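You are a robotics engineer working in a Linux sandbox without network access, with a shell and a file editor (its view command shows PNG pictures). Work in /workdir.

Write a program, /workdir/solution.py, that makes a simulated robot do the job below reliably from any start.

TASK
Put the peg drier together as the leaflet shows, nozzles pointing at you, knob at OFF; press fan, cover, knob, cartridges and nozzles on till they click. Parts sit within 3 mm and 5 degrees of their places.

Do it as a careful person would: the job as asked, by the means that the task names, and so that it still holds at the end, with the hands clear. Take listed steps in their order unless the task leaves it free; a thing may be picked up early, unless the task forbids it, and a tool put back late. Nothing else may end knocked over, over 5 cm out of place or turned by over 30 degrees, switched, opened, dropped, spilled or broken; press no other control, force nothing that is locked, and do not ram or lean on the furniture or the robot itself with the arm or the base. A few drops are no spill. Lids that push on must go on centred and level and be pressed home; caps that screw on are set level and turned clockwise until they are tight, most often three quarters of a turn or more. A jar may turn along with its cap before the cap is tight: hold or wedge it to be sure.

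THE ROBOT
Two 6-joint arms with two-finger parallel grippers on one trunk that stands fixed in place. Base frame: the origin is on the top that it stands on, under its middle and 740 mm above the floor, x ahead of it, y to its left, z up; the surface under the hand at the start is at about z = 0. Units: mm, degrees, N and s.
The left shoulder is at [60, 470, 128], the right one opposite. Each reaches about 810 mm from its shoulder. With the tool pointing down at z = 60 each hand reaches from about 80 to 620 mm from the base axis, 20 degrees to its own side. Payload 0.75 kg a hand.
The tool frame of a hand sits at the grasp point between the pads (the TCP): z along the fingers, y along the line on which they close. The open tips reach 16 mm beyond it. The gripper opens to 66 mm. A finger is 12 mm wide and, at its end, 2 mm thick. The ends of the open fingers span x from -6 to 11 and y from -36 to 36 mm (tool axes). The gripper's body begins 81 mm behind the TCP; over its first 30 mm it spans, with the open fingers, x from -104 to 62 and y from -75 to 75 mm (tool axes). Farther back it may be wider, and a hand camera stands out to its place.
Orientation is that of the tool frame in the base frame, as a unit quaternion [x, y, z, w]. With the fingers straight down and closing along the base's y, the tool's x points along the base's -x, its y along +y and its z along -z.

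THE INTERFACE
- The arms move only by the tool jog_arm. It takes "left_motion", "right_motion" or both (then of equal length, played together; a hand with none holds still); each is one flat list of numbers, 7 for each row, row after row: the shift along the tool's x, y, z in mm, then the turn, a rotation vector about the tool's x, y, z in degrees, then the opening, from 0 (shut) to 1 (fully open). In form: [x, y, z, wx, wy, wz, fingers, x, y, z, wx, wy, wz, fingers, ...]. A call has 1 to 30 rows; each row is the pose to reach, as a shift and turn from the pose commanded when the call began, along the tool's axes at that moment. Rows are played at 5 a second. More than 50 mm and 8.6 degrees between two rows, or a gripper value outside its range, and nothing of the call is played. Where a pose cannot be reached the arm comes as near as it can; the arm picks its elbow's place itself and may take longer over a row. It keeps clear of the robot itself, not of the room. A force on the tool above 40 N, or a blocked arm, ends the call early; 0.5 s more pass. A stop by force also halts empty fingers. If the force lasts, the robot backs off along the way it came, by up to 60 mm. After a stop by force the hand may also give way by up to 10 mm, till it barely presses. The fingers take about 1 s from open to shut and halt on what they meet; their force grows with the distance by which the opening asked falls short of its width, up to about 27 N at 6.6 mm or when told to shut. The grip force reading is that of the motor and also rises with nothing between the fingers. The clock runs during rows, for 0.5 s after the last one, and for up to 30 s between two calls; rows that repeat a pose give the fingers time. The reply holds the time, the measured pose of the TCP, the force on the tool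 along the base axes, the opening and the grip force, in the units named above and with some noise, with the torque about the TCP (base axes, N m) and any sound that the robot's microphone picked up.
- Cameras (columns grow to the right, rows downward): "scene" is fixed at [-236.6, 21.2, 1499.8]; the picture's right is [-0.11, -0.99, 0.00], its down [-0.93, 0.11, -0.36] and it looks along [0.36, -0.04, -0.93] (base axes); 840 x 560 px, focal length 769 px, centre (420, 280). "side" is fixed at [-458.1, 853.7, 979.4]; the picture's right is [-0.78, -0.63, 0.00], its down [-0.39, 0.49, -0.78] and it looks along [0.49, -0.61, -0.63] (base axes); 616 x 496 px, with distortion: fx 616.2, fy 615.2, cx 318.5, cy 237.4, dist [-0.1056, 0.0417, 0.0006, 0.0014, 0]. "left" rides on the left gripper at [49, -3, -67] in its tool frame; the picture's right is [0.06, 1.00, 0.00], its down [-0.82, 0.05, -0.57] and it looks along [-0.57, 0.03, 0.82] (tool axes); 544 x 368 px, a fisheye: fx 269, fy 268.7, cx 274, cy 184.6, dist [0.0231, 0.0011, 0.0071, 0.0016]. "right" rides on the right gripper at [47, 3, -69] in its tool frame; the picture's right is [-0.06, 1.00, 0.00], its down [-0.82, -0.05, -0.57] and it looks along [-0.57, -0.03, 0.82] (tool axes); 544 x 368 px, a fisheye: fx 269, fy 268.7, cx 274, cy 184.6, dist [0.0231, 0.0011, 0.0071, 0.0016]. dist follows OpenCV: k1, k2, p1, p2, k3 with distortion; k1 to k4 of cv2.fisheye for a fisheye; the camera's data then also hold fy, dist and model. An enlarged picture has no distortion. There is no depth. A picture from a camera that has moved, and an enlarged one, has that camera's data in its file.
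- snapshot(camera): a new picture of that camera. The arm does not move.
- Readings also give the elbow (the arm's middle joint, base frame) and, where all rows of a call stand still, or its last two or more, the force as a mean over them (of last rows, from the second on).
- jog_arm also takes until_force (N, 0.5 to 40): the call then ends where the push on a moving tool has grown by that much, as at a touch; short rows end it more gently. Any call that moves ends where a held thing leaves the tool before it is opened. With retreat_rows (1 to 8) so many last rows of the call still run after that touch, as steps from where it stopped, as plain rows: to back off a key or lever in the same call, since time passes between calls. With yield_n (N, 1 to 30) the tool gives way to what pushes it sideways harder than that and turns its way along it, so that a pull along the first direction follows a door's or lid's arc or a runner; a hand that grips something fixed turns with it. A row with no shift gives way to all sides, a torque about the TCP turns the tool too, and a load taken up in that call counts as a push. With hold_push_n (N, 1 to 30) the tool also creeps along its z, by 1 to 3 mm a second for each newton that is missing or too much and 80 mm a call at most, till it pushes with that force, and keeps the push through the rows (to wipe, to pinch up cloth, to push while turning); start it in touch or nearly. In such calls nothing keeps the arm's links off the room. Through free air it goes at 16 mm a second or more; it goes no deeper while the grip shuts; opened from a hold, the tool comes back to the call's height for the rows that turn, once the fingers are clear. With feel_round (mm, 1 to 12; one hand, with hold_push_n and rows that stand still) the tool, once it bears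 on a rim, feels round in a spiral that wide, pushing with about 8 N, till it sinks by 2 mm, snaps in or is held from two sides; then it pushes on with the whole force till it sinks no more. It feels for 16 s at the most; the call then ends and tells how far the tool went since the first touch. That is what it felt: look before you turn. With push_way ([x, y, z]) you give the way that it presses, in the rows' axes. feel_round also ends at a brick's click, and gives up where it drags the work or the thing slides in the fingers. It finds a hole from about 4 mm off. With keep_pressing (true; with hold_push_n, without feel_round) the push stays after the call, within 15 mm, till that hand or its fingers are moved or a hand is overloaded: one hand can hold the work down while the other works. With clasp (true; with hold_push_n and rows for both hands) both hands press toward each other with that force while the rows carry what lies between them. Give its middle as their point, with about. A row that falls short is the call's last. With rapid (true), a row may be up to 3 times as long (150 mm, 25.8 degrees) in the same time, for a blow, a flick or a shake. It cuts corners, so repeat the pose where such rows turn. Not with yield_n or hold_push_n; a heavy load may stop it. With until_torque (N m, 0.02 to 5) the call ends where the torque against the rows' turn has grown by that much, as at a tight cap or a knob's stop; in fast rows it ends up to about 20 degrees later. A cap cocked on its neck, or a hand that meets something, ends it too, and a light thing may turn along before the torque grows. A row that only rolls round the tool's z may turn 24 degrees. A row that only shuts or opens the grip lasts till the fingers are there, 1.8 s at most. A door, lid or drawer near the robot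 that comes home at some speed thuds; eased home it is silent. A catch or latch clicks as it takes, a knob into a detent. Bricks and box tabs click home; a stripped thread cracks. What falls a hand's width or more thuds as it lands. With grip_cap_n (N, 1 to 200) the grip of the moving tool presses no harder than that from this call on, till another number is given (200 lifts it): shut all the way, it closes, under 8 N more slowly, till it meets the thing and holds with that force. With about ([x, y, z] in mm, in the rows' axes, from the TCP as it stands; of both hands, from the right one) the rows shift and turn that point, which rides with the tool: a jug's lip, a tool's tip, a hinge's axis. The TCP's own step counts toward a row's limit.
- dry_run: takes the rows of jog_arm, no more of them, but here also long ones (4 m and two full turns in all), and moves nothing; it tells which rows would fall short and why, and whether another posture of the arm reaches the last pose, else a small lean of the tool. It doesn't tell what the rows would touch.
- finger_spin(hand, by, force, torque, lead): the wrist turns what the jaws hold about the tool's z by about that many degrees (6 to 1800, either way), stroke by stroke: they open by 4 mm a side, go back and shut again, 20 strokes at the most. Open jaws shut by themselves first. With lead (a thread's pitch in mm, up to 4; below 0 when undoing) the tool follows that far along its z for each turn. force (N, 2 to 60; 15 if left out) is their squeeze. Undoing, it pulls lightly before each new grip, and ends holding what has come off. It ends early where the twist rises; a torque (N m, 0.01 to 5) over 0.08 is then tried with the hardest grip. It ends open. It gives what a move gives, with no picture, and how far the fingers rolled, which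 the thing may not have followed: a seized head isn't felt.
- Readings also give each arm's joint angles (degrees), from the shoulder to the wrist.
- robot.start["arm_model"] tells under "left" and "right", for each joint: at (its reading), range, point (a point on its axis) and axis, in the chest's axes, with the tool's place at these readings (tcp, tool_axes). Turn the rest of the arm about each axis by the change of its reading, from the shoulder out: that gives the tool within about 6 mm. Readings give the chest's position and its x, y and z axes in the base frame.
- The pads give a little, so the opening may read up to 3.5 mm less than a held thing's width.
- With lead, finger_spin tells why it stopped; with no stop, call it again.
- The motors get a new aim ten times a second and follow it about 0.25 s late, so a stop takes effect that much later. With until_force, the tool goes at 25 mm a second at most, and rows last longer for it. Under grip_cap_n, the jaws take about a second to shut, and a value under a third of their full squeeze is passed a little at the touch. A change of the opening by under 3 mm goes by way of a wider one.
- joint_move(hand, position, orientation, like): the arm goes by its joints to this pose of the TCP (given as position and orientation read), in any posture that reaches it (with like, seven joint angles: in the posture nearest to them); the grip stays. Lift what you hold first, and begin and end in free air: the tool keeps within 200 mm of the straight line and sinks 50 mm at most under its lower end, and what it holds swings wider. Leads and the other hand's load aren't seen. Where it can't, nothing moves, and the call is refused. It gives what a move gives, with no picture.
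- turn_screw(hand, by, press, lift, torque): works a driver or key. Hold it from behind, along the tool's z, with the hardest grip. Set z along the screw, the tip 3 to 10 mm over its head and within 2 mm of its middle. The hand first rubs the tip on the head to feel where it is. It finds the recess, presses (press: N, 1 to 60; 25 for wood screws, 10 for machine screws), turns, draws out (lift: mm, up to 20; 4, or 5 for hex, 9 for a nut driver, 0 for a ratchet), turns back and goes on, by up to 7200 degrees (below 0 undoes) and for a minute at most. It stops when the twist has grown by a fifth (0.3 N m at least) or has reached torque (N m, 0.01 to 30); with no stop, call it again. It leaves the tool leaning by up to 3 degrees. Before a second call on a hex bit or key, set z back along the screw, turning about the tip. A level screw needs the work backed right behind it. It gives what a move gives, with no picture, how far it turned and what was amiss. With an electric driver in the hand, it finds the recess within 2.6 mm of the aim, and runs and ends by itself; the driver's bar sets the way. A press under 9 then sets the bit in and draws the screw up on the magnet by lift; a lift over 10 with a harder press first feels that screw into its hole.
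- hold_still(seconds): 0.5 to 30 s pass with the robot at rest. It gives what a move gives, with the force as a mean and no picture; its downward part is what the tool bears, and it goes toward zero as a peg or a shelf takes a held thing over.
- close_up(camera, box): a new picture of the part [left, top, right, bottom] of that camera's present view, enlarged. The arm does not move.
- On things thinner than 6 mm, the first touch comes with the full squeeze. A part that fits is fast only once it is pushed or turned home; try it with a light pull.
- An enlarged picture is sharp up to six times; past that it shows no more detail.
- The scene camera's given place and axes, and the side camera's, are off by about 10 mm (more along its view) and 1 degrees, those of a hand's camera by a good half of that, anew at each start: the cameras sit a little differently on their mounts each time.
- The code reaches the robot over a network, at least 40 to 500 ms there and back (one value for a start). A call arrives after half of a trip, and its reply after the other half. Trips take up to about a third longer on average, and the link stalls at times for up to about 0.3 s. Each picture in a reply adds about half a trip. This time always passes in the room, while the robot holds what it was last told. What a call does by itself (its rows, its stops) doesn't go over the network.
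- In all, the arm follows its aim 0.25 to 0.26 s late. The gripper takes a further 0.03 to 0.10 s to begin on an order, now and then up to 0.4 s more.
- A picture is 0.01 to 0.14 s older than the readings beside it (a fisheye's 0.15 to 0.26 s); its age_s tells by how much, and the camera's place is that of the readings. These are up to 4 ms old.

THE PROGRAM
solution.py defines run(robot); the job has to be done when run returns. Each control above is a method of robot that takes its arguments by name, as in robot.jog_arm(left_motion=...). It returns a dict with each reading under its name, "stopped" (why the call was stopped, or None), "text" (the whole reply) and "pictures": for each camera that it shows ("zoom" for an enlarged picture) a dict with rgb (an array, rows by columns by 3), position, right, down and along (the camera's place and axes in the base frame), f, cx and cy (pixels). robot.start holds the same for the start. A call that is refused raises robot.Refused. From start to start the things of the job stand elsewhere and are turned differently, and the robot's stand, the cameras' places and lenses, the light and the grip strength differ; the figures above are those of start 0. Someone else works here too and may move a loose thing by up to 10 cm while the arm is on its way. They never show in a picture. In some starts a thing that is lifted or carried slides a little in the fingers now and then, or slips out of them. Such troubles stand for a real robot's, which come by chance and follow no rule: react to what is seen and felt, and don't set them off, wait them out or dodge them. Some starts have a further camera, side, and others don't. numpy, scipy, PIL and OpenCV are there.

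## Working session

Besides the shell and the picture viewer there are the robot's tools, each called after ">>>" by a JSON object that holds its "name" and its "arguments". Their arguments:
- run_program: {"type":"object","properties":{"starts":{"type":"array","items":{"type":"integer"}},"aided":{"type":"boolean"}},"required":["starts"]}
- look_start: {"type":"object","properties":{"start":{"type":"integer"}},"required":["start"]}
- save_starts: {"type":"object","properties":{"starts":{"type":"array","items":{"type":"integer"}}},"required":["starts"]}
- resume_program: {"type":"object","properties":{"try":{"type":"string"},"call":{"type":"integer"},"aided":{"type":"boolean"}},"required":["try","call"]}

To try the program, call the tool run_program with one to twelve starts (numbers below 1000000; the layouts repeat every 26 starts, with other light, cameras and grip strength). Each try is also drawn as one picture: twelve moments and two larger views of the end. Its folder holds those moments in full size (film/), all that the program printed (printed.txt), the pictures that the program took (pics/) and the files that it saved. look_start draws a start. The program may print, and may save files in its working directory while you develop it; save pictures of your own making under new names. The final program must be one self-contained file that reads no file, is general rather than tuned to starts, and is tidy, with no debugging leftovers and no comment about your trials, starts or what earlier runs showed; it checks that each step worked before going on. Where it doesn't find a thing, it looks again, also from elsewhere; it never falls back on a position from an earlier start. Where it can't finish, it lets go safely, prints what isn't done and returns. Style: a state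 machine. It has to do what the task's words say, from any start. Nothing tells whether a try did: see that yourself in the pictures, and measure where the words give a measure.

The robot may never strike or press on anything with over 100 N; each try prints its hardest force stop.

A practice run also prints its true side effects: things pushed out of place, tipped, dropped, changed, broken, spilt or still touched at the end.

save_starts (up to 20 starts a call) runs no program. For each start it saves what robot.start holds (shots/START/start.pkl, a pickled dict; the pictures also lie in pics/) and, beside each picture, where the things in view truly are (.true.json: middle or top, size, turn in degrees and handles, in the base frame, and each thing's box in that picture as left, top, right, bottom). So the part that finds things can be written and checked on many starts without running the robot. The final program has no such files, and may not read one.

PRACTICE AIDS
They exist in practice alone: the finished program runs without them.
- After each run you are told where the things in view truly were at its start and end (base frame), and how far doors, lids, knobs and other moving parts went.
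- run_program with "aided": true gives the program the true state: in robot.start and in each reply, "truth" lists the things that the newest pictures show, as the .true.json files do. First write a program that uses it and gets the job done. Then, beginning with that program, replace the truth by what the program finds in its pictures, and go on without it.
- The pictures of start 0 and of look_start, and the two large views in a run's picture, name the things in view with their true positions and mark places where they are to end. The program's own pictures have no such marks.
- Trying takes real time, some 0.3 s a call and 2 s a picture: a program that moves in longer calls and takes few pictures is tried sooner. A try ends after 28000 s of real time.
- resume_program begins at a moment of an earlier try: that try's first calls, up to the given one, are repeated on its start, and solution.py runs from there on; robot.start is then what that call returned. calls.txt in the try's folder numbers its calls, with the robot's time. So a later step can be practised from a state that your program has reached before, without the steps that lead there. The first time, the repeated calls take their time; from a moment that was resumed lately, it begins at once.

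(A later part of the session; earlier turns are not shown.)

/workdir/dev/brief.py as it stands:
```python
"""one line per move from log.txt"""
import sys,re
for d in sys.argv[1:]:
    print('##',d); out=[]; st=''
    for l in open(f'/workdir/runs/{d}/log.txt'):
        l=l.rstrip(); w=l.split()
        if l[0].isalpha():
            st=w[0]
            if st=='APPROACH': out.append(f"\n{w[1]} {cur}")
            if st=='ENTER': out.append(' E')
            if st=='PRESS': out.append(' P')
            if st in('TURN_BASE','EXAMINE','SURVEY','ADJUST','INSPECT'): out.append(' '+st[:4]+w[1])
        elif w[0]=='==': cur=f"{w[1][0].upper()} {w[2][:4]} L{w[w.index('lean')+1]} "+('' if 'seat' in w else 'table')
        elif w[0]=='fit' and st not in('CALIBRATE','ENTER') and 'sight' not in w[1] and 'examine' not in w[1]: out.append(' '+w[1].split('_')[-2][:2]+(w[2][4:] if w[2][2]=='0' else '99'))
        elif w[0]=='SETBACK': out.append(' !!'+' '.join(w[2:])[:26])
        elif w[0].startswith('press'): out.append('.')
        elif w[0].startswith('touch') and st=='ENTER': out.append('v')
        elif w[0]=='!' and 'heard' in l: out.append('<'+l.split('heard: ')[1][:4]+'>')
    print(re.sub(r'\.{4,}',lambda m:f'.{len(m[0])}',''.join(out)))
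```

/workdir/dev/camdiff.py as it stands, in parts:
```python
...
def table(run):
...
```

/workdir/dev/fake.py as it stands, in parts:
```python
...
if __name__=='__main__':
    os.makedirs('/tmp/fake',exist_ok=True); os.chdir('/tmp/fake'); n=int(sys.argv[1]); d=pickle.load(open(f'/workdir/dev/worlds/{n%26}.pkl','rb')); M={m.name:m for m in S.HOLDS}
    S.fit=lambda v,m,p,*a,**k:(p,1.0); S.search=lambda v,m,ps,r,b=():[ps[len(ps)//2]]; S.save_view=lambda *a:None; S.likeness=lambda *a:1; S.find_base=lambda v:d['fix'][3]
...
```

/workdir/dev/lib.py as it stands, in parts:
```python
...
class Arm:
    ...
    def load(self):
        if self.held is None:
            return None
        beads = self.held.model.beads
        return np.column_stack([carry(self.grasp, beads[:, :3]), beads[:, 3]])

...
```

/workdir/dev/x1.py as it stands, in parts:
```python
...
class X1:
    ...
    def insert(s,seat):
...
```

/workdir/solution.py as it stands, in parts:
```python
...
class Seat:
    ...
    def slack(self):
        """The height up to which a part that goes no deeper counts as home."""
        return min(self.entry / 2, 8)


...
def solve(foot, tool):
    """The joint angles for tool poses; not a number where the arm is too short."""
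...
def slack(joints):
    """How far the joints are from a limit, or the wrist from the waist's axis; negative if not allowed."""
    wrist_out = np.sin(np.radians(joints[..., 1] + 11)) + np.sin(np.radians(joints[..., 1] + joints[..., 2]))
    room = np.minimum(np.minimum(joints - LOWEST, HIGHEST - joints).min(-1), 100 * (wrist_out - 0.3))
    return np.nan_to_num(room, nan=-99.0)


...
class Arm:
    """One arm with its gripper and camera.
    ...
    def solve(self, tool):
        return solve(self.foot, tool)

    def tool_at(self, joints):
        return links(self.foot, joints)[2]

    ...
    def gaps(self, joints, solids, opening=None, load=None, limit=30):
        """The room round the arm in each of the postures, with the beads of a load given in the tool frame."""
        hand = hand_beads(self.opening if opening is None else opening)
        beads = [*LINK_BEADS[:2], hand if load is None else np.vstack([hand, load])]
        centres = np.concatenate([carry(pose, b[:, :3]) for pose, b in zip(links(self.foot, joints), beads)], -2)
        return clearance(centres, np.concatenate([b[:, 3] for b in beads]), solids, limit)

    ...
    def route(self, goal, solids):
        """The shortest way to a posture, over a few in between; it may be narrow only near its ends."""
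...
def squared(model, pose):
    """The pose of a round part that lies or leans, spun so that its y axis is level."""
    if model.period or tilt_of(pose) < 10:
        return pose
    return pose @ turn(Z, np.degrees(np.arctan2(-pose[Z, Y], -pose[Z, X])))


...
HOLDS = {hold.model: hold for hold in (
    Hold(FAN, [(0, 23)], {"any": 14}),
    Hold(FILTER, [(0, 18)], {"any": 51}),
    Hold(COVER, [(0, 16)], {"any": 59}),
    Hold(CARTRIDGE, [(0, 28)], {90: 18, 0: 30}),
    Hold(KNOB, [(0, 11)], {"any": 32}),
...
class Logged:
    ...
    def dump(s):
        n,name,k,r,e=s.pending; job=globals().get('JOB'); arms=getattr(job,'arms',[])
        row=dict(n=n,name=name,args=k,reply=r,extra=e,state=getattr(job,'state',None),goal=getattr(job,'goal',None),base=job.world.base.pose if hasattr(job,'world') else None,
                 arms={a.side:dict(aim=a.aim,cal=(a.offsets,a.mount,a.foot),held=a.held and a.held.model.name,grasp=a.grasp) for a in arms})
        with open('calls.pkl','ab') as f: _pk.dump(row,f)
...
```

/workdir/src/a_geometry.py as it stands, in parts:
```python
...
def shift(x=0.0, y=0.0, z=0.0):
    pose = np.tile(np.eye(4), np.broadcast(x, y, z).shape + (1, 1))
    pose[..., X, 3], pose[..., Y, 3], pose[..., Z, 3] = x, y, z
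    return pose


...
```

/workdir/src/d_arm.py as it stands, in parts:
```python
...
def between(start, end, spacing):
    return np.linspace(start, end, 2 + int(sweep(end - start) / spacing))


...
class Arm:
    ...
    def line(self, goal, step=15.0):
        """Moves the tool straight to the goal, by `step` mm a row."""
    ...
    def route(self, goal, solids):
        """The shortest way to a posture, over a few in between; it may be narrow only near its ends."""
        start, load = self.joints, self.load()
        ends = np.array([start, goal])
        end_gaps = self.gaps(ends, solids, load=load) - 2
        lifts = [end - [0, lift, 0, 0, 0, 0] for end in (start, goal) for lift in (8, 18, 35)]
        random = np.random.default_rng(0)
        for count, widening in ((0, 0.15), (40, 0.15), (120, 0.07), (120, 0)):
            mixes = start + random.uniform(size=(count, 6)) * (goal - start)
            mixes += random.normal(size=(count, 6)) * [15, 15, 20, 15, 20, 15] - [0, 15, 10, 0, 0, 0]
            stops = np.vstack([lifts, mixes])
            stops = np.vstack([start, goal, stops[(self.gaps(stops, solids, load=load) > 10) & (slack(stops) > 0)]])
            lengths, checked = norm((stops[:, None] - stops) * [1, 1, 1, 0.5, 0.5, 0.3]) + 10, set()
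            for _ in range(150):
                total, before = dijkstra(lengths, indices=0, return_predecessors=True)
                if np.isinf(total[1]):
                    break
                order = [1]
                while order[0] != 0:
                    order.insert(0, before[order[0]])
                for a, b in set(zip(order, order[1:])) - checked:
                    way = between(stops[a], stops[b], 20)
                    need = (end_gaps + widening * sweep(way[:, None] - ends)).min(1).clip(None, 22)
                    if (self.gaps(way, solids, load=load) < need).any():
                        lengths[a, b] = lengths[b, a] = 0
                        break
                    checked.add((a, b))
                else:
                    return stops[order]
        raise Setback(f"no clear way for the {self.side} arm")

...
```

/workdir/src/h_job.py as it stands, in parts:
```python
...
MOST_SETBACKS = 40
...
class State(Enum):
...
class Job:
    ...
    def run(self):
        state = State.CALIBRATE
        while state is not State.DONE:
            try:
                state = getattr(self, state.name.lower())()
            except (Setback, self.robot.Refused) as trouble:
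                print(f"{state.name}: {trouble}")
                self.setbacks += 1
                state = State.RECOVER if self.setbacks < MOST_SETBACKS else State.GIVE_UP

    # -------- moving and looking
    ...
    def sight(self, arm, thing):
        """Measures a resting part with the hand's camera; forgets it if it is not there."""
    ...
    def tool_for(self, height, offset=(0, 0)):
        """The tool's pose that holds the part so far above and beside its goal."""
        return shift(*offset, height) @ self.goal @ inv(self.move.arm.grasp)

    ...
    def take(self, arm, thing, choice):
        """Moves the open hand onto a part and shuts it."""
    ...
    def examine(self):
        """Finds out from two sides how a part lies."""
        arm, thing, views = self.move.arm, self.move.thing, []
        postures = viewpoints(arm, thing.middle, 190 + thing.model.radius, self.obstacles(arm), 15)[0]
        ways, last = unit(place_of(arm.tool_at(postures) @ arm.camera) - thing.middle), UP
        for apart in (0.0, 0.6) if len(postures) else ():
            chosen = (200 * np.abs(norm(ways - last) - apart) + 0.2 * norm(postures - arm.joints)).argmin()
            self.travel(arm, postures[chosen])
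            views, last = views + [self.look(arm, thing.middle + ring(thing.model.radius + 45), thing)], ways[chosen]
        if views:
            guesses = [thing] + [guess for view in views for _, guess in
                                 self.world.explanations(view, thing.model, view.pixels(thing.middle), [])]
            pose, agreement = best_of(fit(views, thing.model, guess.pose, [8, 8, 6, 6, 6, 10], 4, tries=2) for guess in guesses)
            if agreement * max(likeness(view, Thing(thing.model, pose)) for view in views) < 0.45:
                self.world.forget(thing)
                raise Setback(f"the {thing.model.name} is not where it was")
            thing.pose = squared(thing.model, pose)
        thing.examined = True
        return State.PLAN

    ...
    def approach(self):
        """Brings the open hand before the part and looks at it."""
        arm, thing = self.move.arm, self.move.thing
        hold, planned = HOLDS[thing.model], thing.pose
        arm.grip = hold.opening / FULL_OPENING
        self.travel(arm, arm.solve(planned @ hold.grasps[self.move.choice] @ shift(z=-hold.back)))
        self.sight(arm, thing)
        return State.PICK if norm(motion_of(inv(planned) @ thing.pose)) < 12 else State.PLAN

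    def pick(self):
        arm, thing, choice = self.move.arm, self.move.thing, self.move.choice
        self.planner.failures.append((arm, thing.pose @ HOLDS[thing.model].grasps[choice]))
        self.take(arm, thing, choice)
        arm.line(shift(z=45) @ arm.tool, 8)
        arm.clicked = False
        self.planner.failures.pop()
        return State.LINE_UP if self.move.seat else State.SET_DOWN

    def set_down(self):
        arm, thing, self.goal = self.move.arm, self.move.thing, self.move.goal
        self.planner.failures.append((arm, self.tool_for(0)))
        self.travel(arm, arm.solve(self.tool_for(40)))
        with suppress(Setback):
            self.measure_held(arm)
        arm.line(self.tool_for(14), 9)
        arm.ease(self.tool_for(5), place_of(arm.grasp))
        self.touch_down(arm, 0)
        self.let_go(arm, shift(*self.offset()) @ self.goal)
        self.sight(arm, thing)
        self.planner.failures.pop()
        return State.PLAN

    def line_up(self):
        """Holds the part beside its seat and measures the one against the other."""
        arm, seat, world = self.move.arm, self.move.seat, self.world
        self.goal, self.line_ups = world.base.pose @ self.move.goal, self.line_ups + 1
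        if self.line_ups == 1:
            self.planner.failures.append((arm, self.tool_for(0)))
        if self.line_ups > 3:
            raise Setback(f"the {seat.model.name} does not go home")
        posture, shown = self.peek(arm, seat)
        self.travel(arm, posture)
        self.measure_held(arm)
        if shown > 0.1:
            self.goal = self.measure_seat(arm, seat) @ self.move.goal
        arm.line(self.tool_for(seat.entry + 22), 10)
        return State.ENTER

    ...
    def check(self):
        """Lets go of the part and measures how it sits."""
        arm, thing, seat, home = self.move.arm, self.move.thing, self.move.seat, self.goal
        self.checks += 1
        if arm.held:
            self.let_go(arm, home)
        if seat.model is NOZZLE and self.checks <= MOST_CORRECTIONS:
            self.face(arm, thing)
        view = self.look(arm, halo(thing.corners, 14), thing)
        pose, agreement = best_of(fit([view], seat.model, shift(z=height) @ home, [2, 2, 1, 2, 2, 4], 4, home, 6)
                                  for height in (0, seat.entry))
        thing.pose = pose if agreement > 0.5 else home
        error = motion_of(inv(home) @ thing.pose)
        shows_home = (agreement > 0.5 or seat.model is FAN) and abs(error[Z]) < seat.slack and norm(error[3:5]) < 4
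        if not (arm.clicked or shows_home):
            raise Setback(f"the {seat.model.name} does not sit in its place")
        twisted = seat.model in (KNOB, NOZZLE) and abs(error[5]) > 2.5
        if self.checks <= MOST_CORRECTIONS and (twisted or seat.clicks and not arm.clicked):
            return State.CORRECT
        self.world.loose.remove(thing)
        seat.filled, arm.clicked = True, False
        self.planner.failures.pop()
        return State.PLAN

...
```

```bash
cd /workdir && cat src/b_models.py src/e_survey.py src/g_calibration.py
```

```text
# ---------------------------------------------------------------- shapes of the parts

def mark(points, across, sight=(-1.0, 1.0)):
    """Edge points on an upward face: place, way from strong to weak, face normal and range of sight."""
    count = len(points)
    return np.hstack([points, across, np.tile([0, 0, 1.0], (count, 1)), np.tile(sight, (count, 1))])


def circle(x, y, z, radius, outward=1, sight=(-1.0, 1.0)):
    ways = ring(1.0, count=int(np.clip(2.5 * radius, 20, 44)))
    return mark([x, y, z] + radius * ways, outward * ways, sight)


def rectangle(x, y, z, half_x, half_y, outward=1, sight=(-1.0, 1.0), spacing=2.5):
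    points, ways = [], []
    for side, (depth, length) in enumerate([(half_x, half_y), (half_y, half_x)] * 2):
        pose = shift(x, y, z) @ turn(Z, 90 * side)
        along = np.linspace(-0.85, 0.85, max(2, int(2 * length / spacing))) * length
        points += [carry(pose, [(depth, a, 0) for a in along])]
        ways += [outward * pose[:3, X]] * len(along)
    return mark(np.vstack(points), np.array(ways), sight)


def posed(pose, marks):
    spin = pose[:3, :3].T
    return np.hstack([carry(pose, marks[:, :3]), marks[:, 3:6] @ spin, marks[:, 6:9] @ spin, marks[:, 9:]])


class Model:
    """A thing's shape, with its origin under its middle: convex bodies, and edges that show on them.

    `shade` names the picture channel in which the outline shows; `marks` maps channels to further edges.
    `period` is the turn after which it looks the same (0 if round). `lies` gives the ways it can lie on its
    side and `propped` the ways it may lean on something, each as a spin about its own axis and a tilt.
    """

    def __init__(self, name, shade, solids, period=360, lies=(), propped=(), **marks):
        self.name, self.shade, self.solids, self.period = name, shade, solids, period
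        self.marks = {channel: np.vstack(edges) for channel, edges in marks.items()}
        self.corners = np.vstack([solid.corners for solid in solids])
        low, high = self.corners.min(0), self.corners.max(0)
        self.middle, self.height, self.radius = (low + high) / 2, high[Z], norm(high - low) / 2
        self.beads = np.vstack([solid.beads() for solid in solids])
        self.rests = [self.resting(turn(Y, tilt) @ turn(Z, spin)) for spin, tilt in [(0, 0), *lies, *propped]]
        self.lies = self.rests[1:1 + len(lies)]

    def resting(self, pose, floor=0.0, place=(0, 0)):
        """The pose moved so that the thing touches the floor with its middle over the place."""
        x, y = place - carry(pose, [self.middle])[0, :2]
        return shift(x, y, floor - carry(pose, self.corners)[:, Z].min()) @ pose


def rounded_block(half_x, half_y, height, edge):
    cuts = [(a, b, c) for a, b, c in product((0, edge), repeat=3) if a + b + c == 2 * edge]
    return Solid([(i * (half_x - a), j * (half_y - b), height / 2 + k * (height / 2 - c))
                  for a, b, c in cuts for i, j, k in product((-1, 1), repeat=3)])


def nozzle_model():
    """A cup that tapers along a curve to a mouth, which looks along -y."""
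    ahead, heights, leans, radii = np.array([(-0.4, 28.1, -1, 15.65), (0.9, 38.7, 11, 15.75), (3.15, 46.15, 18, 15.65),
                                             (7.5, 54.7, 24, 15), (13, 61.25, 42.5, 14.3), (19.8, 68.2, 42.5, 13.2),
                                             (30.15, 76.05, 51.6, 11.8)]).T
    poses = shift(0, -ahead, heights) @ turn(X, leans)
    rings = [carry(pose, ring(radius, count=24)) for pose, radius in zip(poses, radii)]
    solids = [lathe((16.62, 0), (16.62, 29.8))] + [Solid(np.vstack(pair)) for pair in zip(rings, rings[1:])]
    return Model("nozzle", "orange", solids, lies=[(11, 90), (169, 90), (270, 105)],
                 bright=[posed(poses[-1], circle(0, 0, 0.1, 8.87, -1))])


DECK = 62.0
SOCKETS = [(-120, 50), (-120, -50), (120, 50), (120, -50)]
BAYS = [(-58.1, -4.5), (58.1, -4.5)]
WELL, PIN = (0, 45), (0, -52)
LABELS = np.array([(-30.5, -52, 0), (30.5, -52, 0), (0, -82.5, 0), (0, -21, 0)])


def base_model():
    """The base, with its origin on the deck and its front toward -y."""
    far, near = (0.2, 1), (-1, -0.25)
    solids = [block((-160, 160), (-95, 95), (-DECK, 0)), lathe((3, 0), (3, 10)).at(shift(*PIN))]
    edges = [rectangle(0, 0, 0, 160, 95, -1, (0.02, 1), 6), circle(*WELL, 0, 26.2, -1, far)]
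    for x, y in SOCKETS:
        solids += [lathe((16.5, 0), (16.5, 7)).at(shift(x, y))]
        edges += [circle(x, y, 7, 16.5, 1, far), circle(x, y, 7, 13.3, -1, (-0.3, 1)), circle(x, y, 0, 16.5, -1, near)]
    for x, y in BAYS:
        solids += [block((x - 12, x + 12), (y - 18.5, y + 18.5), (0, 14))]
        edges += [rectangle(x, y, 14, 12, 18.5, 1, far, 4), rectangle(x, y, 14, 9.5, 15.5, -1, far, 4),
                  rectangle(x, y, 0, 12, 18.5, -1, near, 4)]
    return Model("base", None, solids, bright=edges)


def leaflet_model():
    """The leaflet on its wedge, with its origin under its lower edge."""
    face = shift(z=1) @ turn(X, 60)
    wedge = Solid([(x, y, z) for x in (-212, 212) for y, z in ((0, 0), (152, 265), (190, 265), (190, 0))])
    cells = np.array([(x, 184.5, 0) for x in range(-95, 200, 8)])
    prints = [rectangle(101, 45.5, 0, 57.5, 34.3, -1, spacing=5), mark(cells, np.tile([0, 1, 0], (len(cells), 1)))]
    return Model("leaflet", None, [wedge], any=[posed(face, rectangle(0, 152, 0, 211.5, 152, spacing=12))],
                 bright=[posed(face, marks) for marks in prints])


def rack_model():
    places = (-90, -30, 30, 90)
    solids = [block((-120, 120), (-70, 73), (0, 8)), block((-120, 120), (13, 73), (8, 32))]
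    solids += [lathe((11.5, 8), (11.5, 24)).at(shift(x, -40)) for x in places]
    return Model("rack", "wood", solids, bright=[circle(x, 43, 32, 14, -1) for x in places])


TABLE = Model("table", None, [block((-400, 400), (-600, 600), (-40, 0))],
              bright=[rectangle(0, 0, 0, 400, 600, spacing=12)])
LEAFLET, RACK, BASE = leaflet_model(), rack_model(), base_model()
COLLAR = Model("collar", None, [lathe((16.5, 0), (16.5, 7))], 0, teal=[circle(0, 0, 7, 16.5, -1, (0.15, 1))],
               bright=[circle(0, 0, 7, 13.3, -1, (-0.3, 1))])
FAN = Model("fan", "red", [lathe((21, 0), (21, 2.4)), lathe((6.9, 2.4), (6.9, 31), (6.2, 32))], 0, [(0, 116)])
FILTER = Model("filter", "any", [lathe((25.5, 0), (25.5, 26))], 0, [(0, 90)],
               bright=[circle(0, 0, 24.8, 10.9), circle(0, 0, 26, 25.5, -1)])
COVER = Model("cover", "teal", [lathe((29.55, 0), (29.55, 23.7), (28.6, 24.6))], 0, [(0, 90)],
              bright=[circle(0, 0, 25, r + 1.15 * way, -way) for r in (6.9, 11.9, 16.9, 21.9) for way in (-1, 1)])
CARTRIDGE = Model("cartridge", "green", [rounded_block(9.05, 15.05, 40, 0.6)], 180, [(0, 90), (90, 90)],
                  bright=[posed(turn(Z, side) @ turn(X, 90), rectangle(0, z, 9, 10.5, 1.05, -1, (-0.7, 0.7)))
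                          for side in (90, 270) for z in (21.3, 25.7, 30.0, 34.4)])
KNOB = Model("knob", "orange", [lathe((16.25, 0), (16.4, 16), (15.6, 19), (14.2, 20))], 360, [(0, 90)],
             orange=[rectangle(0, 8.3, 20, 1.65, 6.3, -1, spacing=0.8)])
TRAY = Model("tray", "teal", [block((-29, 29), (-85, 85), (0, 16))], 180,
             teal=[circle(0, y, 2, 17.5, -1) for y in (-50, 50)])
TUBE = Model("tube", "any", [lathe((12, 0), (13, 1.5), (13, 27)), lathe((21, 27), (21, 30)),
                             lathe((15.05, 30), (15.05, 145)), lathe((13.05, 145), (13.05, 160.2), (11, 162.5))],
             0, [(0, 93)], [(0, 65), (0, 115)], bright=[circle(0, 0, 163, 9.4, -1)])
NOZZLE = nozzle_model()


@dataclass(eq=False)
class Thing:
    model: Model
    pose: np.ndarray
    examined: bool = False

    def solids(self):
        return [solid.at(self.pose) for solid in self.model.solids]

    @property
    def middle(self):
        return carry(self.pose, [self.model.middle])[0]

    @property
    def upright(self):
        return tilt_of(self.pose) < 10

    @property
    def corners(self):
        return carry(self.pose, self.model.corners)


def solids_of(things):
    return [solid for thing in things for solid in thing.solids()]


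@dataclass(eq=False)
class Seat:
    """A part's place on the base; `entry` is how far above it the part first meets something."""
    model: Model
    pose: np.ndarray
    entry: float
    clicks: bool
    filled: bool = False

    @property
    def slack(self):
        """The height up to which a part that goes no deeper counts as home."""
        return min(self.entry / 2, 8)


def leaflet_steps():
    """The seats in the leaflet's order, grouped into steps within which the order is free."""
    return [[Seat(FAN, shift(*WELL, -20), 12.5, True)],
            [Seat(FILTER, shift(*WELL, -7), 6, False)],
            [Seat(COVER, shift(*WELL), 19, True)],
            [Seat(CARTRIDGE, shift(*bay), 14, True) for bay in BAYS],
            [Seat(KNOB, shift(*PIN), 10, True)],
            [Seat(TRAY, shift(x), 7, False) for x in (-120, 120)],
            [Seat(TUBE, shift(*socket, -20), 27, False) for socket in SOCKETS],
            [Seat(NOZZLE, shift(*socket, 125), 18, True) for socket in SOCKETS]]


# ---------------------------------------------------------------- finding things

TRUNK = [lathe((30, 0), (30, 620)), block((-200, 60), (-105, 105), (590, 760))]
FEET = [lathe((58, 0), (58, 30))] + [
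    solid.at(shift(x, y)) for x, y, _ in SHOULDERS.values()
    for solid in (lathe((105, 0), (105, 22)), lathe((80, 0), (80, 175)), block((-200, 0), (-50, 50), (0, 75)))]
FLOOR = block((-900, 1500), (-1200, 1500), (-60, -2))
WALLS = [block((400, 900), (-1200, 1500), (0, 1500)), block((-1200, 900), (-1000, -600), (0, 1500)),
         block((-900, 900), (640, 1500), (0, 300))]
CLUTTER = block((-300, 900), (-900, 1500), (-60, 170))


def find_fixture(view, model, place, yaws, radius):
    """The pose of a large thing that stands within a radius of the place, turned by one of the angles."""
    coarse = view.part(np.array([(0, 0), view.size]), 0, 1 / 3)
    guesses = search(view, model, shift(*place) @ turn(Z, yaws), radius, view.screens)[:4]
    pose, agreement = best_of(fit([coarse], model, guess, [10, 10, 0.3, 0.2, 0.2, 2], 8, tries=2) for guess in guesses)
    if agreement < 0.35:
        raise Setback(f"the {model.name} was not found")
    return level(pose, place[Z])


def find_base(view):
    """The base's pose as the view shows it; the white labels round the knob's pin tell its front."""
    guess = find_fixture(view, BASE, (320, 0, DECK), np.arange(0, 180, 3.0), 300)
    spots = np.vstack([LABELS + step for step in product(range(-6, 7, 2), range(-4, 5, 2), [0])])
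    guess = max(guess @ turn(Z, np.array([0, 180])),
                key=lambda pose: sample(view.channel("bright"), view.pixels(carry(pose, spots))[None]).mean())
    return fit([view], BASE, guess, [10, 10, 20, 0.3, 0.3, 3], 4)[0]


def clues(view, shade):
    """The pixels that may belong to a part which shows in this shade."""
    if shade in HUES:
        return view.channel(shade) > 0.15
    slope = norm(np.dstack(np.gradient(view.channel("bright"))))
    return cv2.morphologyEx(np.uint8(slope > 0.03), cv2.MORPH_CLOSE, np.ones((9, 9))) & view.known > 0


def likeness(view, thing):
    """How far the picture shows a part's outline, and its colour within, from 0 to 1."""
    points = outline(view, thing.model, thing.pose)[0]
    inside = view.silhouette(thing.solids()) & (view.known > 0)
    if not (len(points) and inside.any()):
        return 0.0
    shown = np.mean(view.shows(points) & ~view.hidden(points, view.screens, 1.5))
    if thing.model.shade in HUES:
        coloured = clues(view, thing.model.shade)[inside]
    else:
        coloured = (view.rgb[inside].mean(1) > 0.6) == (thing.model is TUBE)
    return np.sqrt(shown) * min(1.0, coloured.mean() / 0.6)


def play_of(thing, rise=1.5):
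    """How far a resting part may be off a guess, along and about upright axes."""
    if thing.upright:
        return [8, 8, rise, 0.4, 0.4, 10 if thing.model.period else 0.1]
    return [8, 8, rise, 4, 4, 10]


def squared(model, pose):
    """The pose of a round part that lies or leans, spun so that its y axis is level."""
    if model.period or tilt_of(pose) < 10:
        return pose
    return pose @ turn(Z, np.degrees(np.arctan2(-pose[Z, Y], -pose[Z, X])))


class World:
    """What stands where."""

    def __init__(self):
        self.table, self.leaflet, self.rack, self.base = (Thing(model, None) for model in (TABLE, LEAFLET, RACK, BASE))
        self.steps, self.loose, self.refuted, self.in_hand = leaflet_steps(), [], [], None
        self.seats = [seat for step in self.steps for seat in step]

    def at_seat(self, seat):
        return Thing(seat.model, self.base.pose @ seat.pose)

    @property
    def seated(self):
        return [self.at_seat(seat) for seat in self.seats if seat.filled]

    def beside(self, pose):
        """The solids of the parts that are seated elsewhere than over this pose."""
        return solids_of(thing for thing in self.seated if norm((thing.middle - place_of(pose))[:2]) > 55)

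    def missing(self, model):
        wanted = sum(seat.model is model and not seat.filled for seat in self.seats)
        return wanted - sum(thing.model is model for thing in filter(None, [*self.loose, self.in_hand]))

    def forget(self, thing):
        self.loose.remove(thing)
        self.refuted.append(thing)

    def walls(self):
        return [wall.at(self.table.pose) for wall in WALLS]

    def fixtures(self):
        return self.walls() + TRUNK + FEET + solids_of([self.leaflet, self.rack])

    def things(self, without=()):
        return solids_of(thing for thing in [self.base] + self.loose + self.seated if thing not in without)

    def obstacles(self, without=()):
        return [FLOOR] + self.fixtures() + self.things(without)

    def find_fixtures(self, view):
        arms = view.screens
        self.leaflet.pose = find_fixture(view, LEAFLET, (520, 0, 0), np.arange(-120, -59, 2.0), 200)
        self.rack.pose = find_fixture(view, RACK, (400, -300, 0), np.arange(0, 360, 4.0), 300)
        view.screens = arms + self.leaflet.solids() + FEET
        self.table.pose = find_fixture(view, TABLE, (320, -25, 0), np.arange(-3, 3.1, 0.5), 150)
        view.screens = arms

    def follow_base(self, view):
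        """Finds the base anew unless it still stands where it stood."""
        pose, agreement = self.fit_base(view, self.base.pose)
        if agreement < 0.85:
            found = level(find_base(view), DECK)
            if self.seated and found[:3, X] @ self.base.pose[:3, X] < 0:
                found = found @ turn(Z, 180)
            pose, agreement = best_of([(pose, agreement), self.fit_base(view, found)])
        if norm(motion_of(inv(self.base.pose) @ pose)) > 3:
            self.base.pose = level(pose, DECK)

    def fit_base(self, view, guess):
        arms = view.screens
        view.screens = arms + solids_of(Thing(seat.model, guess @ seat.pose) for seat in self.seats if seat.filled)
        found = fit([view], BASE, guess, [5, 5, 0.3, 0.1, 0.1, 2], 5)
        view.screens = arms
        return found

    def review(self, view):
        """Keeps the loose parts that the view hides, and those that it shows where a hand's camera saw them."""
        arms, kept = view.screens, []
        for thing in self.loose:
            view.screens = arms + TRUNK + self.leaflet.solids() + FEET + self.things([thing, self.base])
            near = view.part(view.pixels(thing.corners).clip(0, view.size), 30)
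            points = carry(thing.pose, thing.model.beads[:, :3])
            pose, agreement = fit([near], thing.model, thing.pose, [4, 4, 0.3, 0.3, 0.3, 2], 6)
            hidden = np.mean(near.hidden(points, near.screens, 10) | ~near.shows(points)) > 0.5
            if hidden or thing.examined and agreement * likeness(near, Thing(thing.model, pose)) > 0.4:
                kept.append(thing)
        self.loose, view.screens = kept, arms

    def floor_at(self, place):
        """The height of what a part would stand on there."""
        trays = solids_of(thing for thing in self.seated if thing.model is TRAY)
        tops = [solid for solid in self.rack.solids()[:2] + self.base.solids()[:1] + trays
                if solid.heights(np.append(place[:2], solid.high[Z] - 3)).max() < 0]
        return max([solid.high[Z] for solid in tops], default=0.0)

    def onto_floor(self, view, model, pose):
        """The pose slid along the line of sight till the part rests on what is under it."""
        middle, corners = carry(pose, [model.middle])[0], carry(pose, model.corners)
        lowest = corners[:, Z].min()
        foot = corners[corners[:, Z] < lowest + 3].mean(0)
        for floor in (DECK + TRAY.height, DECK, 32, 8, 0):
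            slide = view.point_at(view.pixels(middle), floor + middle[Z] - lowest) - middle
            if floor == 0 or abs(self.floor_at(foot + slide) - floor) < 3:
                return shift(*slide) @ pose

    def explanations(self, view, model, pixel, blanks):
        """Yields the ways in which a part of this kind could rest at the pixel, each after its merit."""
        for index, rest in enumerate(model.rests):
            turns = turn(Z, np.arange(0, 360 if index else model.period + 1e-6, np.clip(500 / model.radius, 6, 15)))
            place = view.point_at(pixel, carry(rest, [model.middle])[0, Z])
            for guess in search(view, model, shift(*place[:2]) @ turns @ rest, model.radius + 8, blanks)[:3]:
                thing = Thing(model, search(view, model, self.onto_floor(view, model, guess)[None], 12, blanks)[0])
                near = view.part(view.pixels(thing.corners).clip(0, view.size), 30, 0.75)
                thing.pose, agreement = fit([near], model, thing.pose, play_of(thing, 6), 3, tries=2)
                merit = agreement * likeness(near, thing) * (1 if index == 0 else 0.9 if model.height > 35 else 0.6)
                thing.pose = squared(model, self.onto_floor(view, model, thing.pose))
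                doubts = sum(other.model is model and norm(other.middle - thing.middle) < 12 for other in self.refuted)
                yield merit * 0.75 ** doubts, thing

    def find_parts(self, view):
        """Looks for the parts that are not yet accounted for, and adds them to the loose ones."""
        room = view.silhouette([block((-390, 390), (-588, 588), (-1, 0)).at(self.table.pose)])
        scale = view.scale_at(view.point_at(view.size / 2, 0))
        arms, size = view.screens, int(16 / scale) | 1
        for shade, anywhere in [(hue, True) for hue in ("teal", "green", "red", "orange")] + [("any", False), ("any", True)]:
            known = solids_of(self.loose + [thing for thing in self.seated if thing.model is not TRAY or shade == "teal"])
            backdrop = self.leaflet.solids() + arms + FEET * (shade == "any")
            backdrop += [] if anywhere else solids_of([self.base, self.rack])
            mask = clues(view, shade) & room & ~view.silhouette(backdrop + known, 5 / scale)
            for _ in range(16):
                models = [model for model in HOLDS if model.shade == shade and self.missing(model) > 0]
                _, density, _, pixel = cv2.minMaxLoc(cv2.blur(np.float32(mask), (size, size)))
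                if density < 0.3 or not models:
                    break
                view.screens = arms + known
                options = [option for model in models for option in self.explanations(view, model, pixel, known)]
                merit, thing = max(options, key=lambda option: option[0])
                if merit > 0.45:
                    self.loose.append(thing)
                    known += thing.solids()
                    mask &= ~view.silhouette(thing.solids(), 6 / scale)
                else:
                    mask &= cv2.circle(np.ones(mask.shape, np.uint8), pixel, int(22 / scale), 0, -1) > 0
        view.screens = arms


# ---------------------------------------------------------------- calibration against the base

def calibration_postures(arm, target, solids, count=7):
    """Postures that see the target and differ from one another as much as they can."""
    options = np.vstack([viewpoints(arm, target, distance, solids, 29)[0] for distance in (260, 320)])
    options = options[(slack(options) > 12) & (np.abs(options[:, 3]) < 70)]
    if len(options) < count:
        raise Setback(f"the {arm.side} arm cannot look at the base")
    chosen = [np.median(options, 0)]
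    for _ in range(count):
        chosen += [options[norm((options[:, None] - np.array(chosen)) * [2, 2, 1, 1, 1.5, 0.5]).min(1).argmax()]]
    return sorted(chosen[1:], key=lambda joints: joints[5])


def adjust(sightings, base):
    """Corrects the arms and the base's pose till the sightings agree; gives the misfit of each in mm.

    `sightings` holds for each arm a list of its joint readings, each with the base's pose as the camera saw it.
    """
    start = base.pose

    def misfits(values):
        base.pose, errors = start @ shift(*values[:2]) @ turn(Z, values[2]), []
        for (arm, seen), (offsets, mount, foot) in zip(sightings.items(), values[3:].reshape(-1, 3, 6)):
            arm.offsets, arm.mount, arm.foot = offsets, pose_of(mount), arm.nominal @ pose_of(foot)
            joints, poses = map(np.array, zip(*seen))
            errors += [motion_of(inv(base.pose) @ arm.tool_at(joints + offsets) @ arm.camera @ poses)]
        return np.vstack(errors) * [1, 1, 1, 3.5, 3.5, 3.5]

    spread = np.array([40, 40, 6] + [2, 2, 2, 2, 2, 2, 5, 5, 7, 0.6, 0.6, 0.6, 4, 4, 2, 0.3, 0.3, 0.01] * len(sightings))
    best = least_squares(lambda values: np.append(misfits(values) / 0.35, values / spread), np.zeros(len(spread)),
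                         loss="soft_l1", x_scale=spread, max_nfev=25)
    return norm(misfits(best.x))
```

```bash
cd /workdir && export OMP_NUM_THREADS=1 && (python dev/fake.py 17 & python dev/fake.py 18; wait) 2>&1 | tail; grep -c . /tmp/fake/log.txt; sed -i "s/'ADJUST','INSPECT'/'CORRECT','INSPECT','SEARCH'/" dev/brief.py
```

```text
The drier is put together. calls 873 t=1146 cpu=42 setbacks 0
Not done: nozzle calls 1414 t=1756 cpu=184 setbacks 40
952
```

```bash
cd /workdir && export OMP_NUM_THREADS=1 && sed -i "s#os.makedirs('/tmp/fake',exist_ok=True); os.chdir('/tmp/fake'); n=int(sys.argv\[1\])#n=int(sys.argv[1]); os.makedirs(f'/tmp/fake/{n}',exist_ok=True); os.chdir(f'/tmp/fake/{n}')#" dev/fake.py && grep -n "==\|SETBACK" /tmp/fake/log.txt | tail -40 | cut -c1-170; python - <<'EOF'
import pickle,numpy as np
np.set_printoptions(precision=1,suppress=True)
for n in (17,18):
    d=pickle.load(open(f'/workdir/dev/worlds/{n}.pkl','rb'))
    print(n,[(k,p[:3,3].round(0),round(np.degrees(np.arccos(p[2,2])))) for k,p in d['loose'] if k=='nozzle'])
EOF
```

```text
796:  == left nozzle [151. -57.  43.] tilt 0 lean -12 head 105.0 cost -2.2 seat [-120.  -50.  125.] cpu 0.2
798:  SETBACK no clear way for the left arm #1203
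804:  == left nozzle [151. -57.  43.] tilt 0 lean -12 head 105.0 cost -2.2 seat [-120.  -50.  125.] cpu 0.2
806:  SETBACK no clear way for the left arm #1214
812:  == left nozzle [151. -57.  43.] tilt 0 lean -12 head 105.0 cost -2.2 seat [-120.  -50.  125.] cpu 0.2
814:  SETBACK no clear way for the left arm #1225
820:  == left nozzle [151. -57.  43.] tilt 0 lean -12 head 105.0 cost -2.2 seat [-120.  -50.  125.] cpu 0.2
822:  SETBACK no clear way for the left arm #1236
828:  == left nozzle [151. -57.  43.] tilt 0 lean -12 head 105.0 cost -2.2 seat [-120.  -50.  125.] cpu 0.2
830:  SETBACK no clear way for the left arm #1247
836:  == left nozzle [151. -57.  43.] tilt 0 lean -12 head 105.0 cost -2.2 seat [-120.  -50.  125.] cpu 0.3
838:  SETBACK no clear way for the left arm #1258
844:  == left nozzle [151. -57.  43.] tilt 0 lean -12 head 105.0 cost -2.2 seat [-120.  -50.  125.] cpu 0.2
846:  SETBACK no clear way for the left arm #1269
852:  == left nozzle [151. -57.  43.] tilt 0 lean -12 head 105.0 cost -2.2 seat [-120.  -50.  125.] cpu 0.3
854:  SETBACK no clear way for the left arm #1280
860:  == left nozzle [151. -57.  43.] tilt 0 lean -12 head 105.0 cost -2.2 seat [-120.  -50.  125.] cpu 0.3
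862:  SETBACK no clear way for the left arm #1291
868:  == left nozzle [151. -57.  43.] tilt 0 lean -12 head 105.0 cost -2.2 seat [-120.  -50.  125.] cpu 0.2
870:  SETBACK no clear way for the left arm #1302
876:  == left nozzle [151. -57.  43.] tilt 0 lean -12 head 105.0 cost -2.2 seat [-120.  -50.  125.] cpu 0.3
878:  SETBACK no clear way for the left arm #1313
884:  == left nozzle [151. -57.  43.] tilt 0 lean -12 head 105.0 cost -2.2 seat [-120.  -50.  125.] cpu 0.2
886:  SETBACK no clear way for the left arm #1324
892:  == left nozzle [151. -57.  43.] tilt 0 lean -12 head 105.0 cost -2.2 seat [-120.  -50.  125.] cpu 0.3
894:  SETBACK no clear way for the left arm #1335
900:  == left nozzle [151. -57.  43.] tilt 0 lean -12 head 105.0 cost -2.2 seat [-120.  -50.  125.] cpu 0.2
902:  SETBACK no clear way for the left arm #1346
908:  == left nozzle [151. -57.  43.] tilt 0 lean -12 head 105.0 cost -2.2 seat [-120.  -50.  125.] cpu 0.3
910:  SETBACK no clear way for the left arm #1357
916:  == left nozzle [151. -57.  43.] tilt 0 lean -12 head 105.0 cost -2.2 seat [-120.  -50.  125.] cpu 0.2
918:  SETBACK no clear way for the left arm #1368
924:  == left nozzle [151. -57.  43.] tilt 0 lean -12 head 105.0 cost -2.2 seat [-120.  -50.  125.] cpu 0.2
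926:  SETBACK no clear way for the left arm #1379
932:  == left nozzle [151. -57.  43.] tilt 0 lean -12 head 105.0 cost -2.2 seat [-120.  -50.  125.] cpu 0.2
934:  SETBACK no clear way for the left arm #1390
940:  == left nozzle [151. -57.  43.] tilt 0 lean -12 head 105.0 cost -2.2 seat [-120.  -50.  125.] cpu 0.3
942:  SETBACK no clear way for the left arm #1401
948:  == left nozzle [151. -57.  43.] tilt 0 lean -12 head 105.0 cost -2.2 seat [-120.  -50.  125.] cpu 0.2
950:  SETBACK no clear way for the left arm #1412
17 [('nozzle', array([ 364., -178.,    0.]), 0), ('nozzle', array([ 373., -399.,    8.]), 0), ('nozzle', array([ 349., -461.,    0.]), 0), ('nozzle', array([ 320., -290.,   17.]), 87)]
18 [('nozzle', array([ 381., -398.,    8.]), 0), ('nozzle', array([ 281., -542.,   17.]), 88), ('nozzle', array([ 276., -356.,    0.]), 0), ('nozzle', array([ 269., -226.,   20.]), 91)]
```

```bash
cd /workdir && export OMP_NUM_THREADS=1 && cat > /tmp/dbg1.py <<'EOF'
import sys,os,pickle; sys.path.insert(0,'/workdir'); sys.path.insert(0,'/workdir/dev')
import solution as S, numpy as np
r0=S.Arm.route
def r1(arm,goal,solids):
    try: return r0(arm,goal,solids)
    except S.Setback:
        rb=arm.robot; arm.robot=None
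        pickle.dump((arm,goal,solids),open('/tmp/route.pkl','wb')); print('saved',arm.joints,goal); os._exit(0)
S.Arm.route=r1
n=sys.argv[1]
exec(open('/workdir/dev/fake.py').read())
EOF
(python /tmp/dbg1.py 18 & python /tmp/dbg1.py 17; wait); ls -la /tmp/route.pkl
```

```text
The drier is put together. calls 873 t=1146 cpu=43 setbacks 0
-rw-r--r-- 1 agent agent 842017 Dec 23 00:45 /tmp/route.pkl
```

```bash
cd /workdir && export OMP_NUM_THREADS=1 && cat src/a_geometry.py | sed -n 1,153p; cat > /tmp/dbg2.py <<'EOF'
import sys,os,pickle; sys.path.insert(0,'/workdir'); sys.path.insert(0,'/workdir/dev')
import solution as S, numpy as np
arm,goal,solids=pickle.load(open('/tmp/route.pkl','rb'))
print(arm.joints,goal,arm.gaps(np.array([arm.joints,goal]),solids))
T=arm.tool_at(goal); print(T)
for d in (0,10,20,40,80,120):
    for nm,P in (('up',S.shift(z=d)@T),('back',T@S.shift(z=-d))):
        q=arm.solve(P); print(nm,d,q,S.slack(q),arm.gaps(q[None],solids))
for l in (4,8,18,35): q=goal-[0,l,0,0,0,0]; print('lift',l,arm.gaps(q[None],solids))
for s in solids:
    g=arm.gaps(goal[None],[s])[0]
    if g<30: print(g,s.low,s.high)
EOF
python /tmp/dbg2.py
```

```text
"""Assembles the peg shoe drier with two soft arms, guided by the cameras.

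The arms are first calibrated against the drier's base. Each part is then found by fitting its shape
to the edges in pictures, picked up, measured again in the hand, lined up with its seat, pressed home
and checked. Units are mm, degrees and N; a pose is a 4 x 4 matrix in the robot's base frame.
"""
import re
from contextlib import suppress
from dataclasses import dataclass, replace
from enum import Enum, auto
from itertools import product

import cv2
import numpy as np
from scipy.optimize import least_squares
from scipy.sparse.csgraph import dijkstra
from scipy.spatial import ConvexHull
from scipy.spatial.transform import Rotation


# ---------------------------------------------------------------- poses and convex bodies

X, Y, Z = 0, 1, 2
inv = np.linalg.inv


def norm(vectors):
    return np.linalg.norm(vectors, axis=-1)


def unit(vectors):
    return vectors / (norm(vectors)[..., None] + 1e-12)


def wrap(degrees, period=360):
    return (degrees + period / 2) % period - period / 2


def shift(x=0.0, y=0.0, z=0.0):
    pose = np.tile(np.eye(4), np.broadcast(x, y, z).shape + (1, 1))
    pose[..., X, 3], pose[..., Y, 3], pose[..., Z, 3] = x, y, z
    return pose


def turn(axis, degrees):
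    angle = np.radians(degrees)
    pose = np.tile(np.eye(4), np.shape(angle) + (1, 1))
    i, j = (axis + 1) % 3, (axis + 2) % 3
    pose[..., i, i] = pose[..., j, j] = np.cos(angle)
    pose[..., j, i], pose[..., i, j] = np.sin(angle), -np.sin(angle)
    return pose


def pose_of(motion):
    """The pose for a shift and a rotation vector, given as six numbers."""
    motion = np.asarray(motion, float)
    pose = shift(*motion.T[:3])
    pose[..., :3, :3] = Rotation.from_rotvec(motion[..., 3:], degrees=True).as_matrix()
    return pose


def motion_of(pose):
    spin = Rotation.from_matrix(pose[..., :3, :3]).as_rotvec(degrees=True)
    return np.concatenate([pose[..., :3, 3], spin], -1)


def carry(pose, points):
    return np.asarray(points) @ np.swapaxes(pose[..., :3, :3], -1, -2) + pose[..., None, :3, 3]


def place_of(pose):
    return pose[..., :3, 3]


def yaw_of(pose):
    return np.degrees(np.arctan2(pose[..., Y, X], pose[..., X, X]))


def tilt_of(pose):
    return np.degrees(np.arccos(np.clip(pose[..., Z, Z], -1, 1)))


def level(pose, height):
    """The pose set upright at the given height."""
    return shift(pose[X, 3], pose[Y, 3], height) @ turn(Z, yaw_of(pose))


class Solid:
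    """A convex body, kept as its corners and its bounding planes."""

    def __init__(self, corners, planes=None):
        self.corners = np.asarray(corners, float)
        if planes is None:
            planes = np.unique(ConvexHull(self.corners).equations.round(4), axis=0)
        self.planes = planes
        self.low, self.high = self.corners.min(0), self.corners.max(0)

    def at(self, pose):
        return Solid(carry(pose, self.corners), self.planes @ inv(pose))

    def grown(self, margin):
        middle = self.corners.mean(0)
        return Solid(self.corners + margin * np.sign(self.corners - middle), self.planes - [0, 0, 0, margin])

    def heights(self, points):
        """How far the points lie outside each of the planes."""
        return points @ self.planes[:, :3].T + self.planes[:, 3]

    def hides(self, eye, points, margin):
        """Which points lie behind this body, grown by the margin, as seen from the eye."""
        start, end = self.heights(eye) - margin, self.heights(points) - margin
        crossing = start / (start - end + 1e-12)
        enter = np.where(start > 0, np.where(end < 0, crossing, np.inf), 0).max(1)
        leave = np.where((start <= 0) & (end > 0), crossing, 1).min(1)
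        return enter < leave

    def beads(self):
        """Balls (x, y, z, radius) that fill the body's bounding box."""
        radius = (self.high - self.low).min() / 2
        counts = np.ceil((self.high - self.low - 2 * radius) / (1.3 * radius) + 0.8).astype(int)
        rows = [np.linspace(a + radius, b - radius, n) for a, b, n in zip(self.low, self.high, counts)]
        return np.array([(*centre, 1.25 * radius) for centre in product(*rows)])


def block(xs, ys, zs):
    return Solid(list(product(xs, ys, zs)))


def ring(radius, height=0.0, count=36):
    angle = (np.arange(count) + 0.3) * 2 * np.pi / count
    return np.stack([radius * np.cos(angle), radius * np.sin(angle), np.full(count, float(height))], 1)


def lathe(*profile):
    """The round body through the given (radius, height) pairs."""
    return Solid(np.vstack([ring(radius, height) for radius, height in profile]))


def clearance(centres, radii, solids, limit):
    """The least gap between each set of balls (..., n, 3) and the solids, up to the limit."""
    points = centres.reshape(-1, 3)
    radii = np.broadcast_to(radii, centres.shape[:-1]).ravel()
    gaps = np.full(len(points), float(limit))
    reach = limit + radii.max()
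    low, high = points.min(0) - reach, points.max(0) + reach
    for solid in solids:
        if (solid.high > low).all() and (solid.low < high).all():
            beyond = np.maximum(solid.low - points, points - solid.high)
            beyond = np.maximum(np.maximum(beyond[:, X], beyond[:, Y]), beyond[:, Z])
            near = np.flatnonzero(beyond - radii < gaps)
            distance = np.maximum(solid.heights(points[near]).max(1), beyond[near])
            gaps[near] = np.minimum(gaps[near], distance - radii[near])
    return gaps.reshape(centres.shape[:-1]).min(-1)
[  0. -12.  38.  -0.  30.   0.] [-74.8  34.2  60.4 -11.7  82.4  76.4] [30.  20.5]
[[  0.8   0.5  -0.2 159.2]
 [  0.5  -0.9  -0.1 -49.8]
 [ -0.2   0.   -1.  123.1]
 [  0.    0.    0.    1. ]]
up 0 [-74.8  34.2  60.4 -11.7  82.4  76.4] 31.782176473563496 [20.5]
back 0 [-74.8  34.2  60.4 -11.7  82.4  76.4] 31.782176473563496 [20.5]
up 10 [-74.8  34.1  58.8 -11.7  84.2  76. ] 31.944177238252614 [23.7]
back 10 [-74.6  33.9  59.  -11.7  84.1  76.3] 32.07527295922518 [24.2]
up 20 [-74.8  34.   57.  -11.6  86.   75.7] 32.02876912672443 [22.5]
back 20 [-74.4  33.7  57.5 -11.6  85.8  76.2] 32.2998081290442 [21.5]
up 40 [-74.8  34.1  53.  -11.6  89.8  74.9] 30.181901096818564 [10.4]
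back 40 [-74.   33.5  54.2 -11.6  89.4  75.9] 30.579584108974302 [8.7]
up 80 [-74.8  35.7  42.5 -11.7  98.5  73.1] 21.45300905893575 [22.1]
back 80 [-73.1  34.2  45.4 -11.8  97.5  75.1] 22.513848192303513 [9.4]
up 120 [-74.8  42.3  22.2 -12.5 111.8  70.1] 2.2332047381124553 [30.]
back 120 [-72.1  37.8  31.2 -12.3 108.   73.7] 11.152058895454907 [27.9]
lift 4 [14.9]
lift 8 [24.6]
lift 18 [21.9]
lift 35 [12.5]
20.495224987983335 [150.3 -68.1  59.3] [177.9 -40.8  85.3]
26.61636349753769 [ 256.9 -122.3  238.6] [283.9 -93.9 264.1]
24.608591168365223 [ 248.9 -121.6  246.3] [276.3 -95.4 272.3]
```

```bash
cd /workdir && export OMP_NUM_THREADS=1 && cat > /tmp/e2.py <<'EOF'
import sys; sys.path.insert(0,'/workdir/dev'); from ed import sub
sub('src/d_arm.py','''        for count, widening in ((0, 0.15), (40, 0.15), (120, 0.07), (120, 0)):
            mixes = start + random.uniform(size=(count, 6)) * (goal - start)
            mixes += random.normal(size=(count, 6)) * [15, 15, 20, 15, 20, 15] - [0, 15, 10, 0, 0, 0]
''','''        for count, widening, room in ((0, 0.15, 22), (40, 0.15, 22), (120, 0.07, 16), (160, 0.03, 10), (200, 0, 6)):
            shares = random.uniform(-0.25, 1.25, size=(count, 6)).clip(0, 1)
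            shares[::3] = random.integers(2, size=(len(shares[::3]), 1))
            strays = random.normal(size=(count, 6)) * [15, 15, 20, 15, 20, 15] - [0, 15, 10, 0, 0, 0]
            mixes = start + shares * (goal - start) + strays * random.uniform(0.3, 1.1, size=(count, 1))
''')
sub('src/d_arm.py','.min(1).clip(None, 22)','.min(1).clip(None, room)')
sub('src/d_arm.py','for _ in range(150):','for _ in range(200):')
h='src/h_job.py'
sub(h,'''                self.setbacks += 1
                state = State.RECOVER if self.setbacks < MOST_SETBACKS else State.GIVE_UP
''','''                self.blame(state)
                state = State.RECOVER if self.setbacks < MOST_SETBACKS else State.GIVE_UP

    def blame(self, state):
        """Counts a setback, and makes the planner shun the pose of the hand at which it came."""
        arm, thing = self.move.arm, self.move.thing
        self.setbacks += 1
        if state in (State.APPROACH, State.PICK):
            self.planner.failures.append((arm, thing.pose @ HOLDS[thing.model].grasps[self.move.choice]))
        elif State.SET_DOWN.value <= state.value <= State.CORRECT.value:
            self.planner.failures.append((arm, self.tool_for(0)))
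''')
sub(h,'''        arm, thing, choice = self.move.arm, self.move.thing, self.move.choice
        self.planner.failures.append((arm, thing.pose @ HOLDS[thing.model].grasps[choice]))
        self.take(arm, thing, choice)
        arm.line(shift(z=45) @ arm.tool, 8)
        arm.clicked = False
        self.planner.failures.pop()
''','''        """Grips the part and lifts it."""
        arm = self.move.arm
        self.take(arm, self.move.thing, self.move.choice)
        arm.line(shift(z=45) @ arm.tool, 8)
        arm.clicked = False
''')
sub(h,'''    def set_down(self):
        arm, thing, self.goal = self.move.arm, self.move.thing, self.move.goal
        self.planner.failures.append((arm, self.tool_for(0)))
''','''    def set_down(self):
        """Stands or lays the held part on the table."""
        arm, thing, self.goal = self.move.arm, self.move.thing, self.move.goal
''')
sub(h,'''        self.sight(arm, thing)
        self.planner.failures.pop()
''','''        self.sight(arm, thing)
''')
sub(h,'''        if self.line_ups == 1:
            self.planner.failures.append((arm, self.tool_for(0)))
''','')
sub(h,'''        seat.filled, arm.clicked = True, False
        self.planner.failures.pop()
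''','''        seat.filled, arm.clicked = True, False
''')
sub(h,'''        arm, thing, views = self.move.arm, self.move.thing, []
''','''        arm, thing, views = self.move.arm, self.move.thing, []
        thing.examined = True
''')
sub(h,'''            thing.pose = squared(thing.model, pose)
        thing.examined = True
''','''            thing.pose = squared(thing.model, pose)
''')
EOF
python /tmp/e2.py && python build.py dev && cat > /tmp/dbg2.py <<'EOF'
import sys,os,pickle,time; sys.path.insert(0,'/workdir'); sys.path.insert(0,'/workdir/dev')
import solution as S, numpy as np
arm,goal,solids=pickle.load(open('/tmp/route.pkl','rb'))
t=time.time(); st=arm.route(goal,solids); print(st,time.time()-t)
print([arm.gaps(S.between(a,b,5),solids).min() for a,b in zip(st,st[1:])])
EOF
python /tmp/dbg2.py; (python dev/fake.py 18 & python dev/fake.py 10; wait)
```

```text
[[  0.  -12.   38.   -0.   30.    0. ]
 [-53.2   6.5  61.5  -0.3  61.5  71.8]
 [-64.7  16.6  80.3  -9.3  76.4 106.6]
 [-74.8  34.2  60.4 -11.7  82.4  76.4]] 0.33951807022094727
[np.float64(30.0), np.float64(23.323624340806447), np.float64(20.495224987983335)]
The drier is put together. calls 886 t=1163 cpu=49 setbacks 0
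The drier is put together. calls 1024 t=1394 cpu=68 setbacks 0
```

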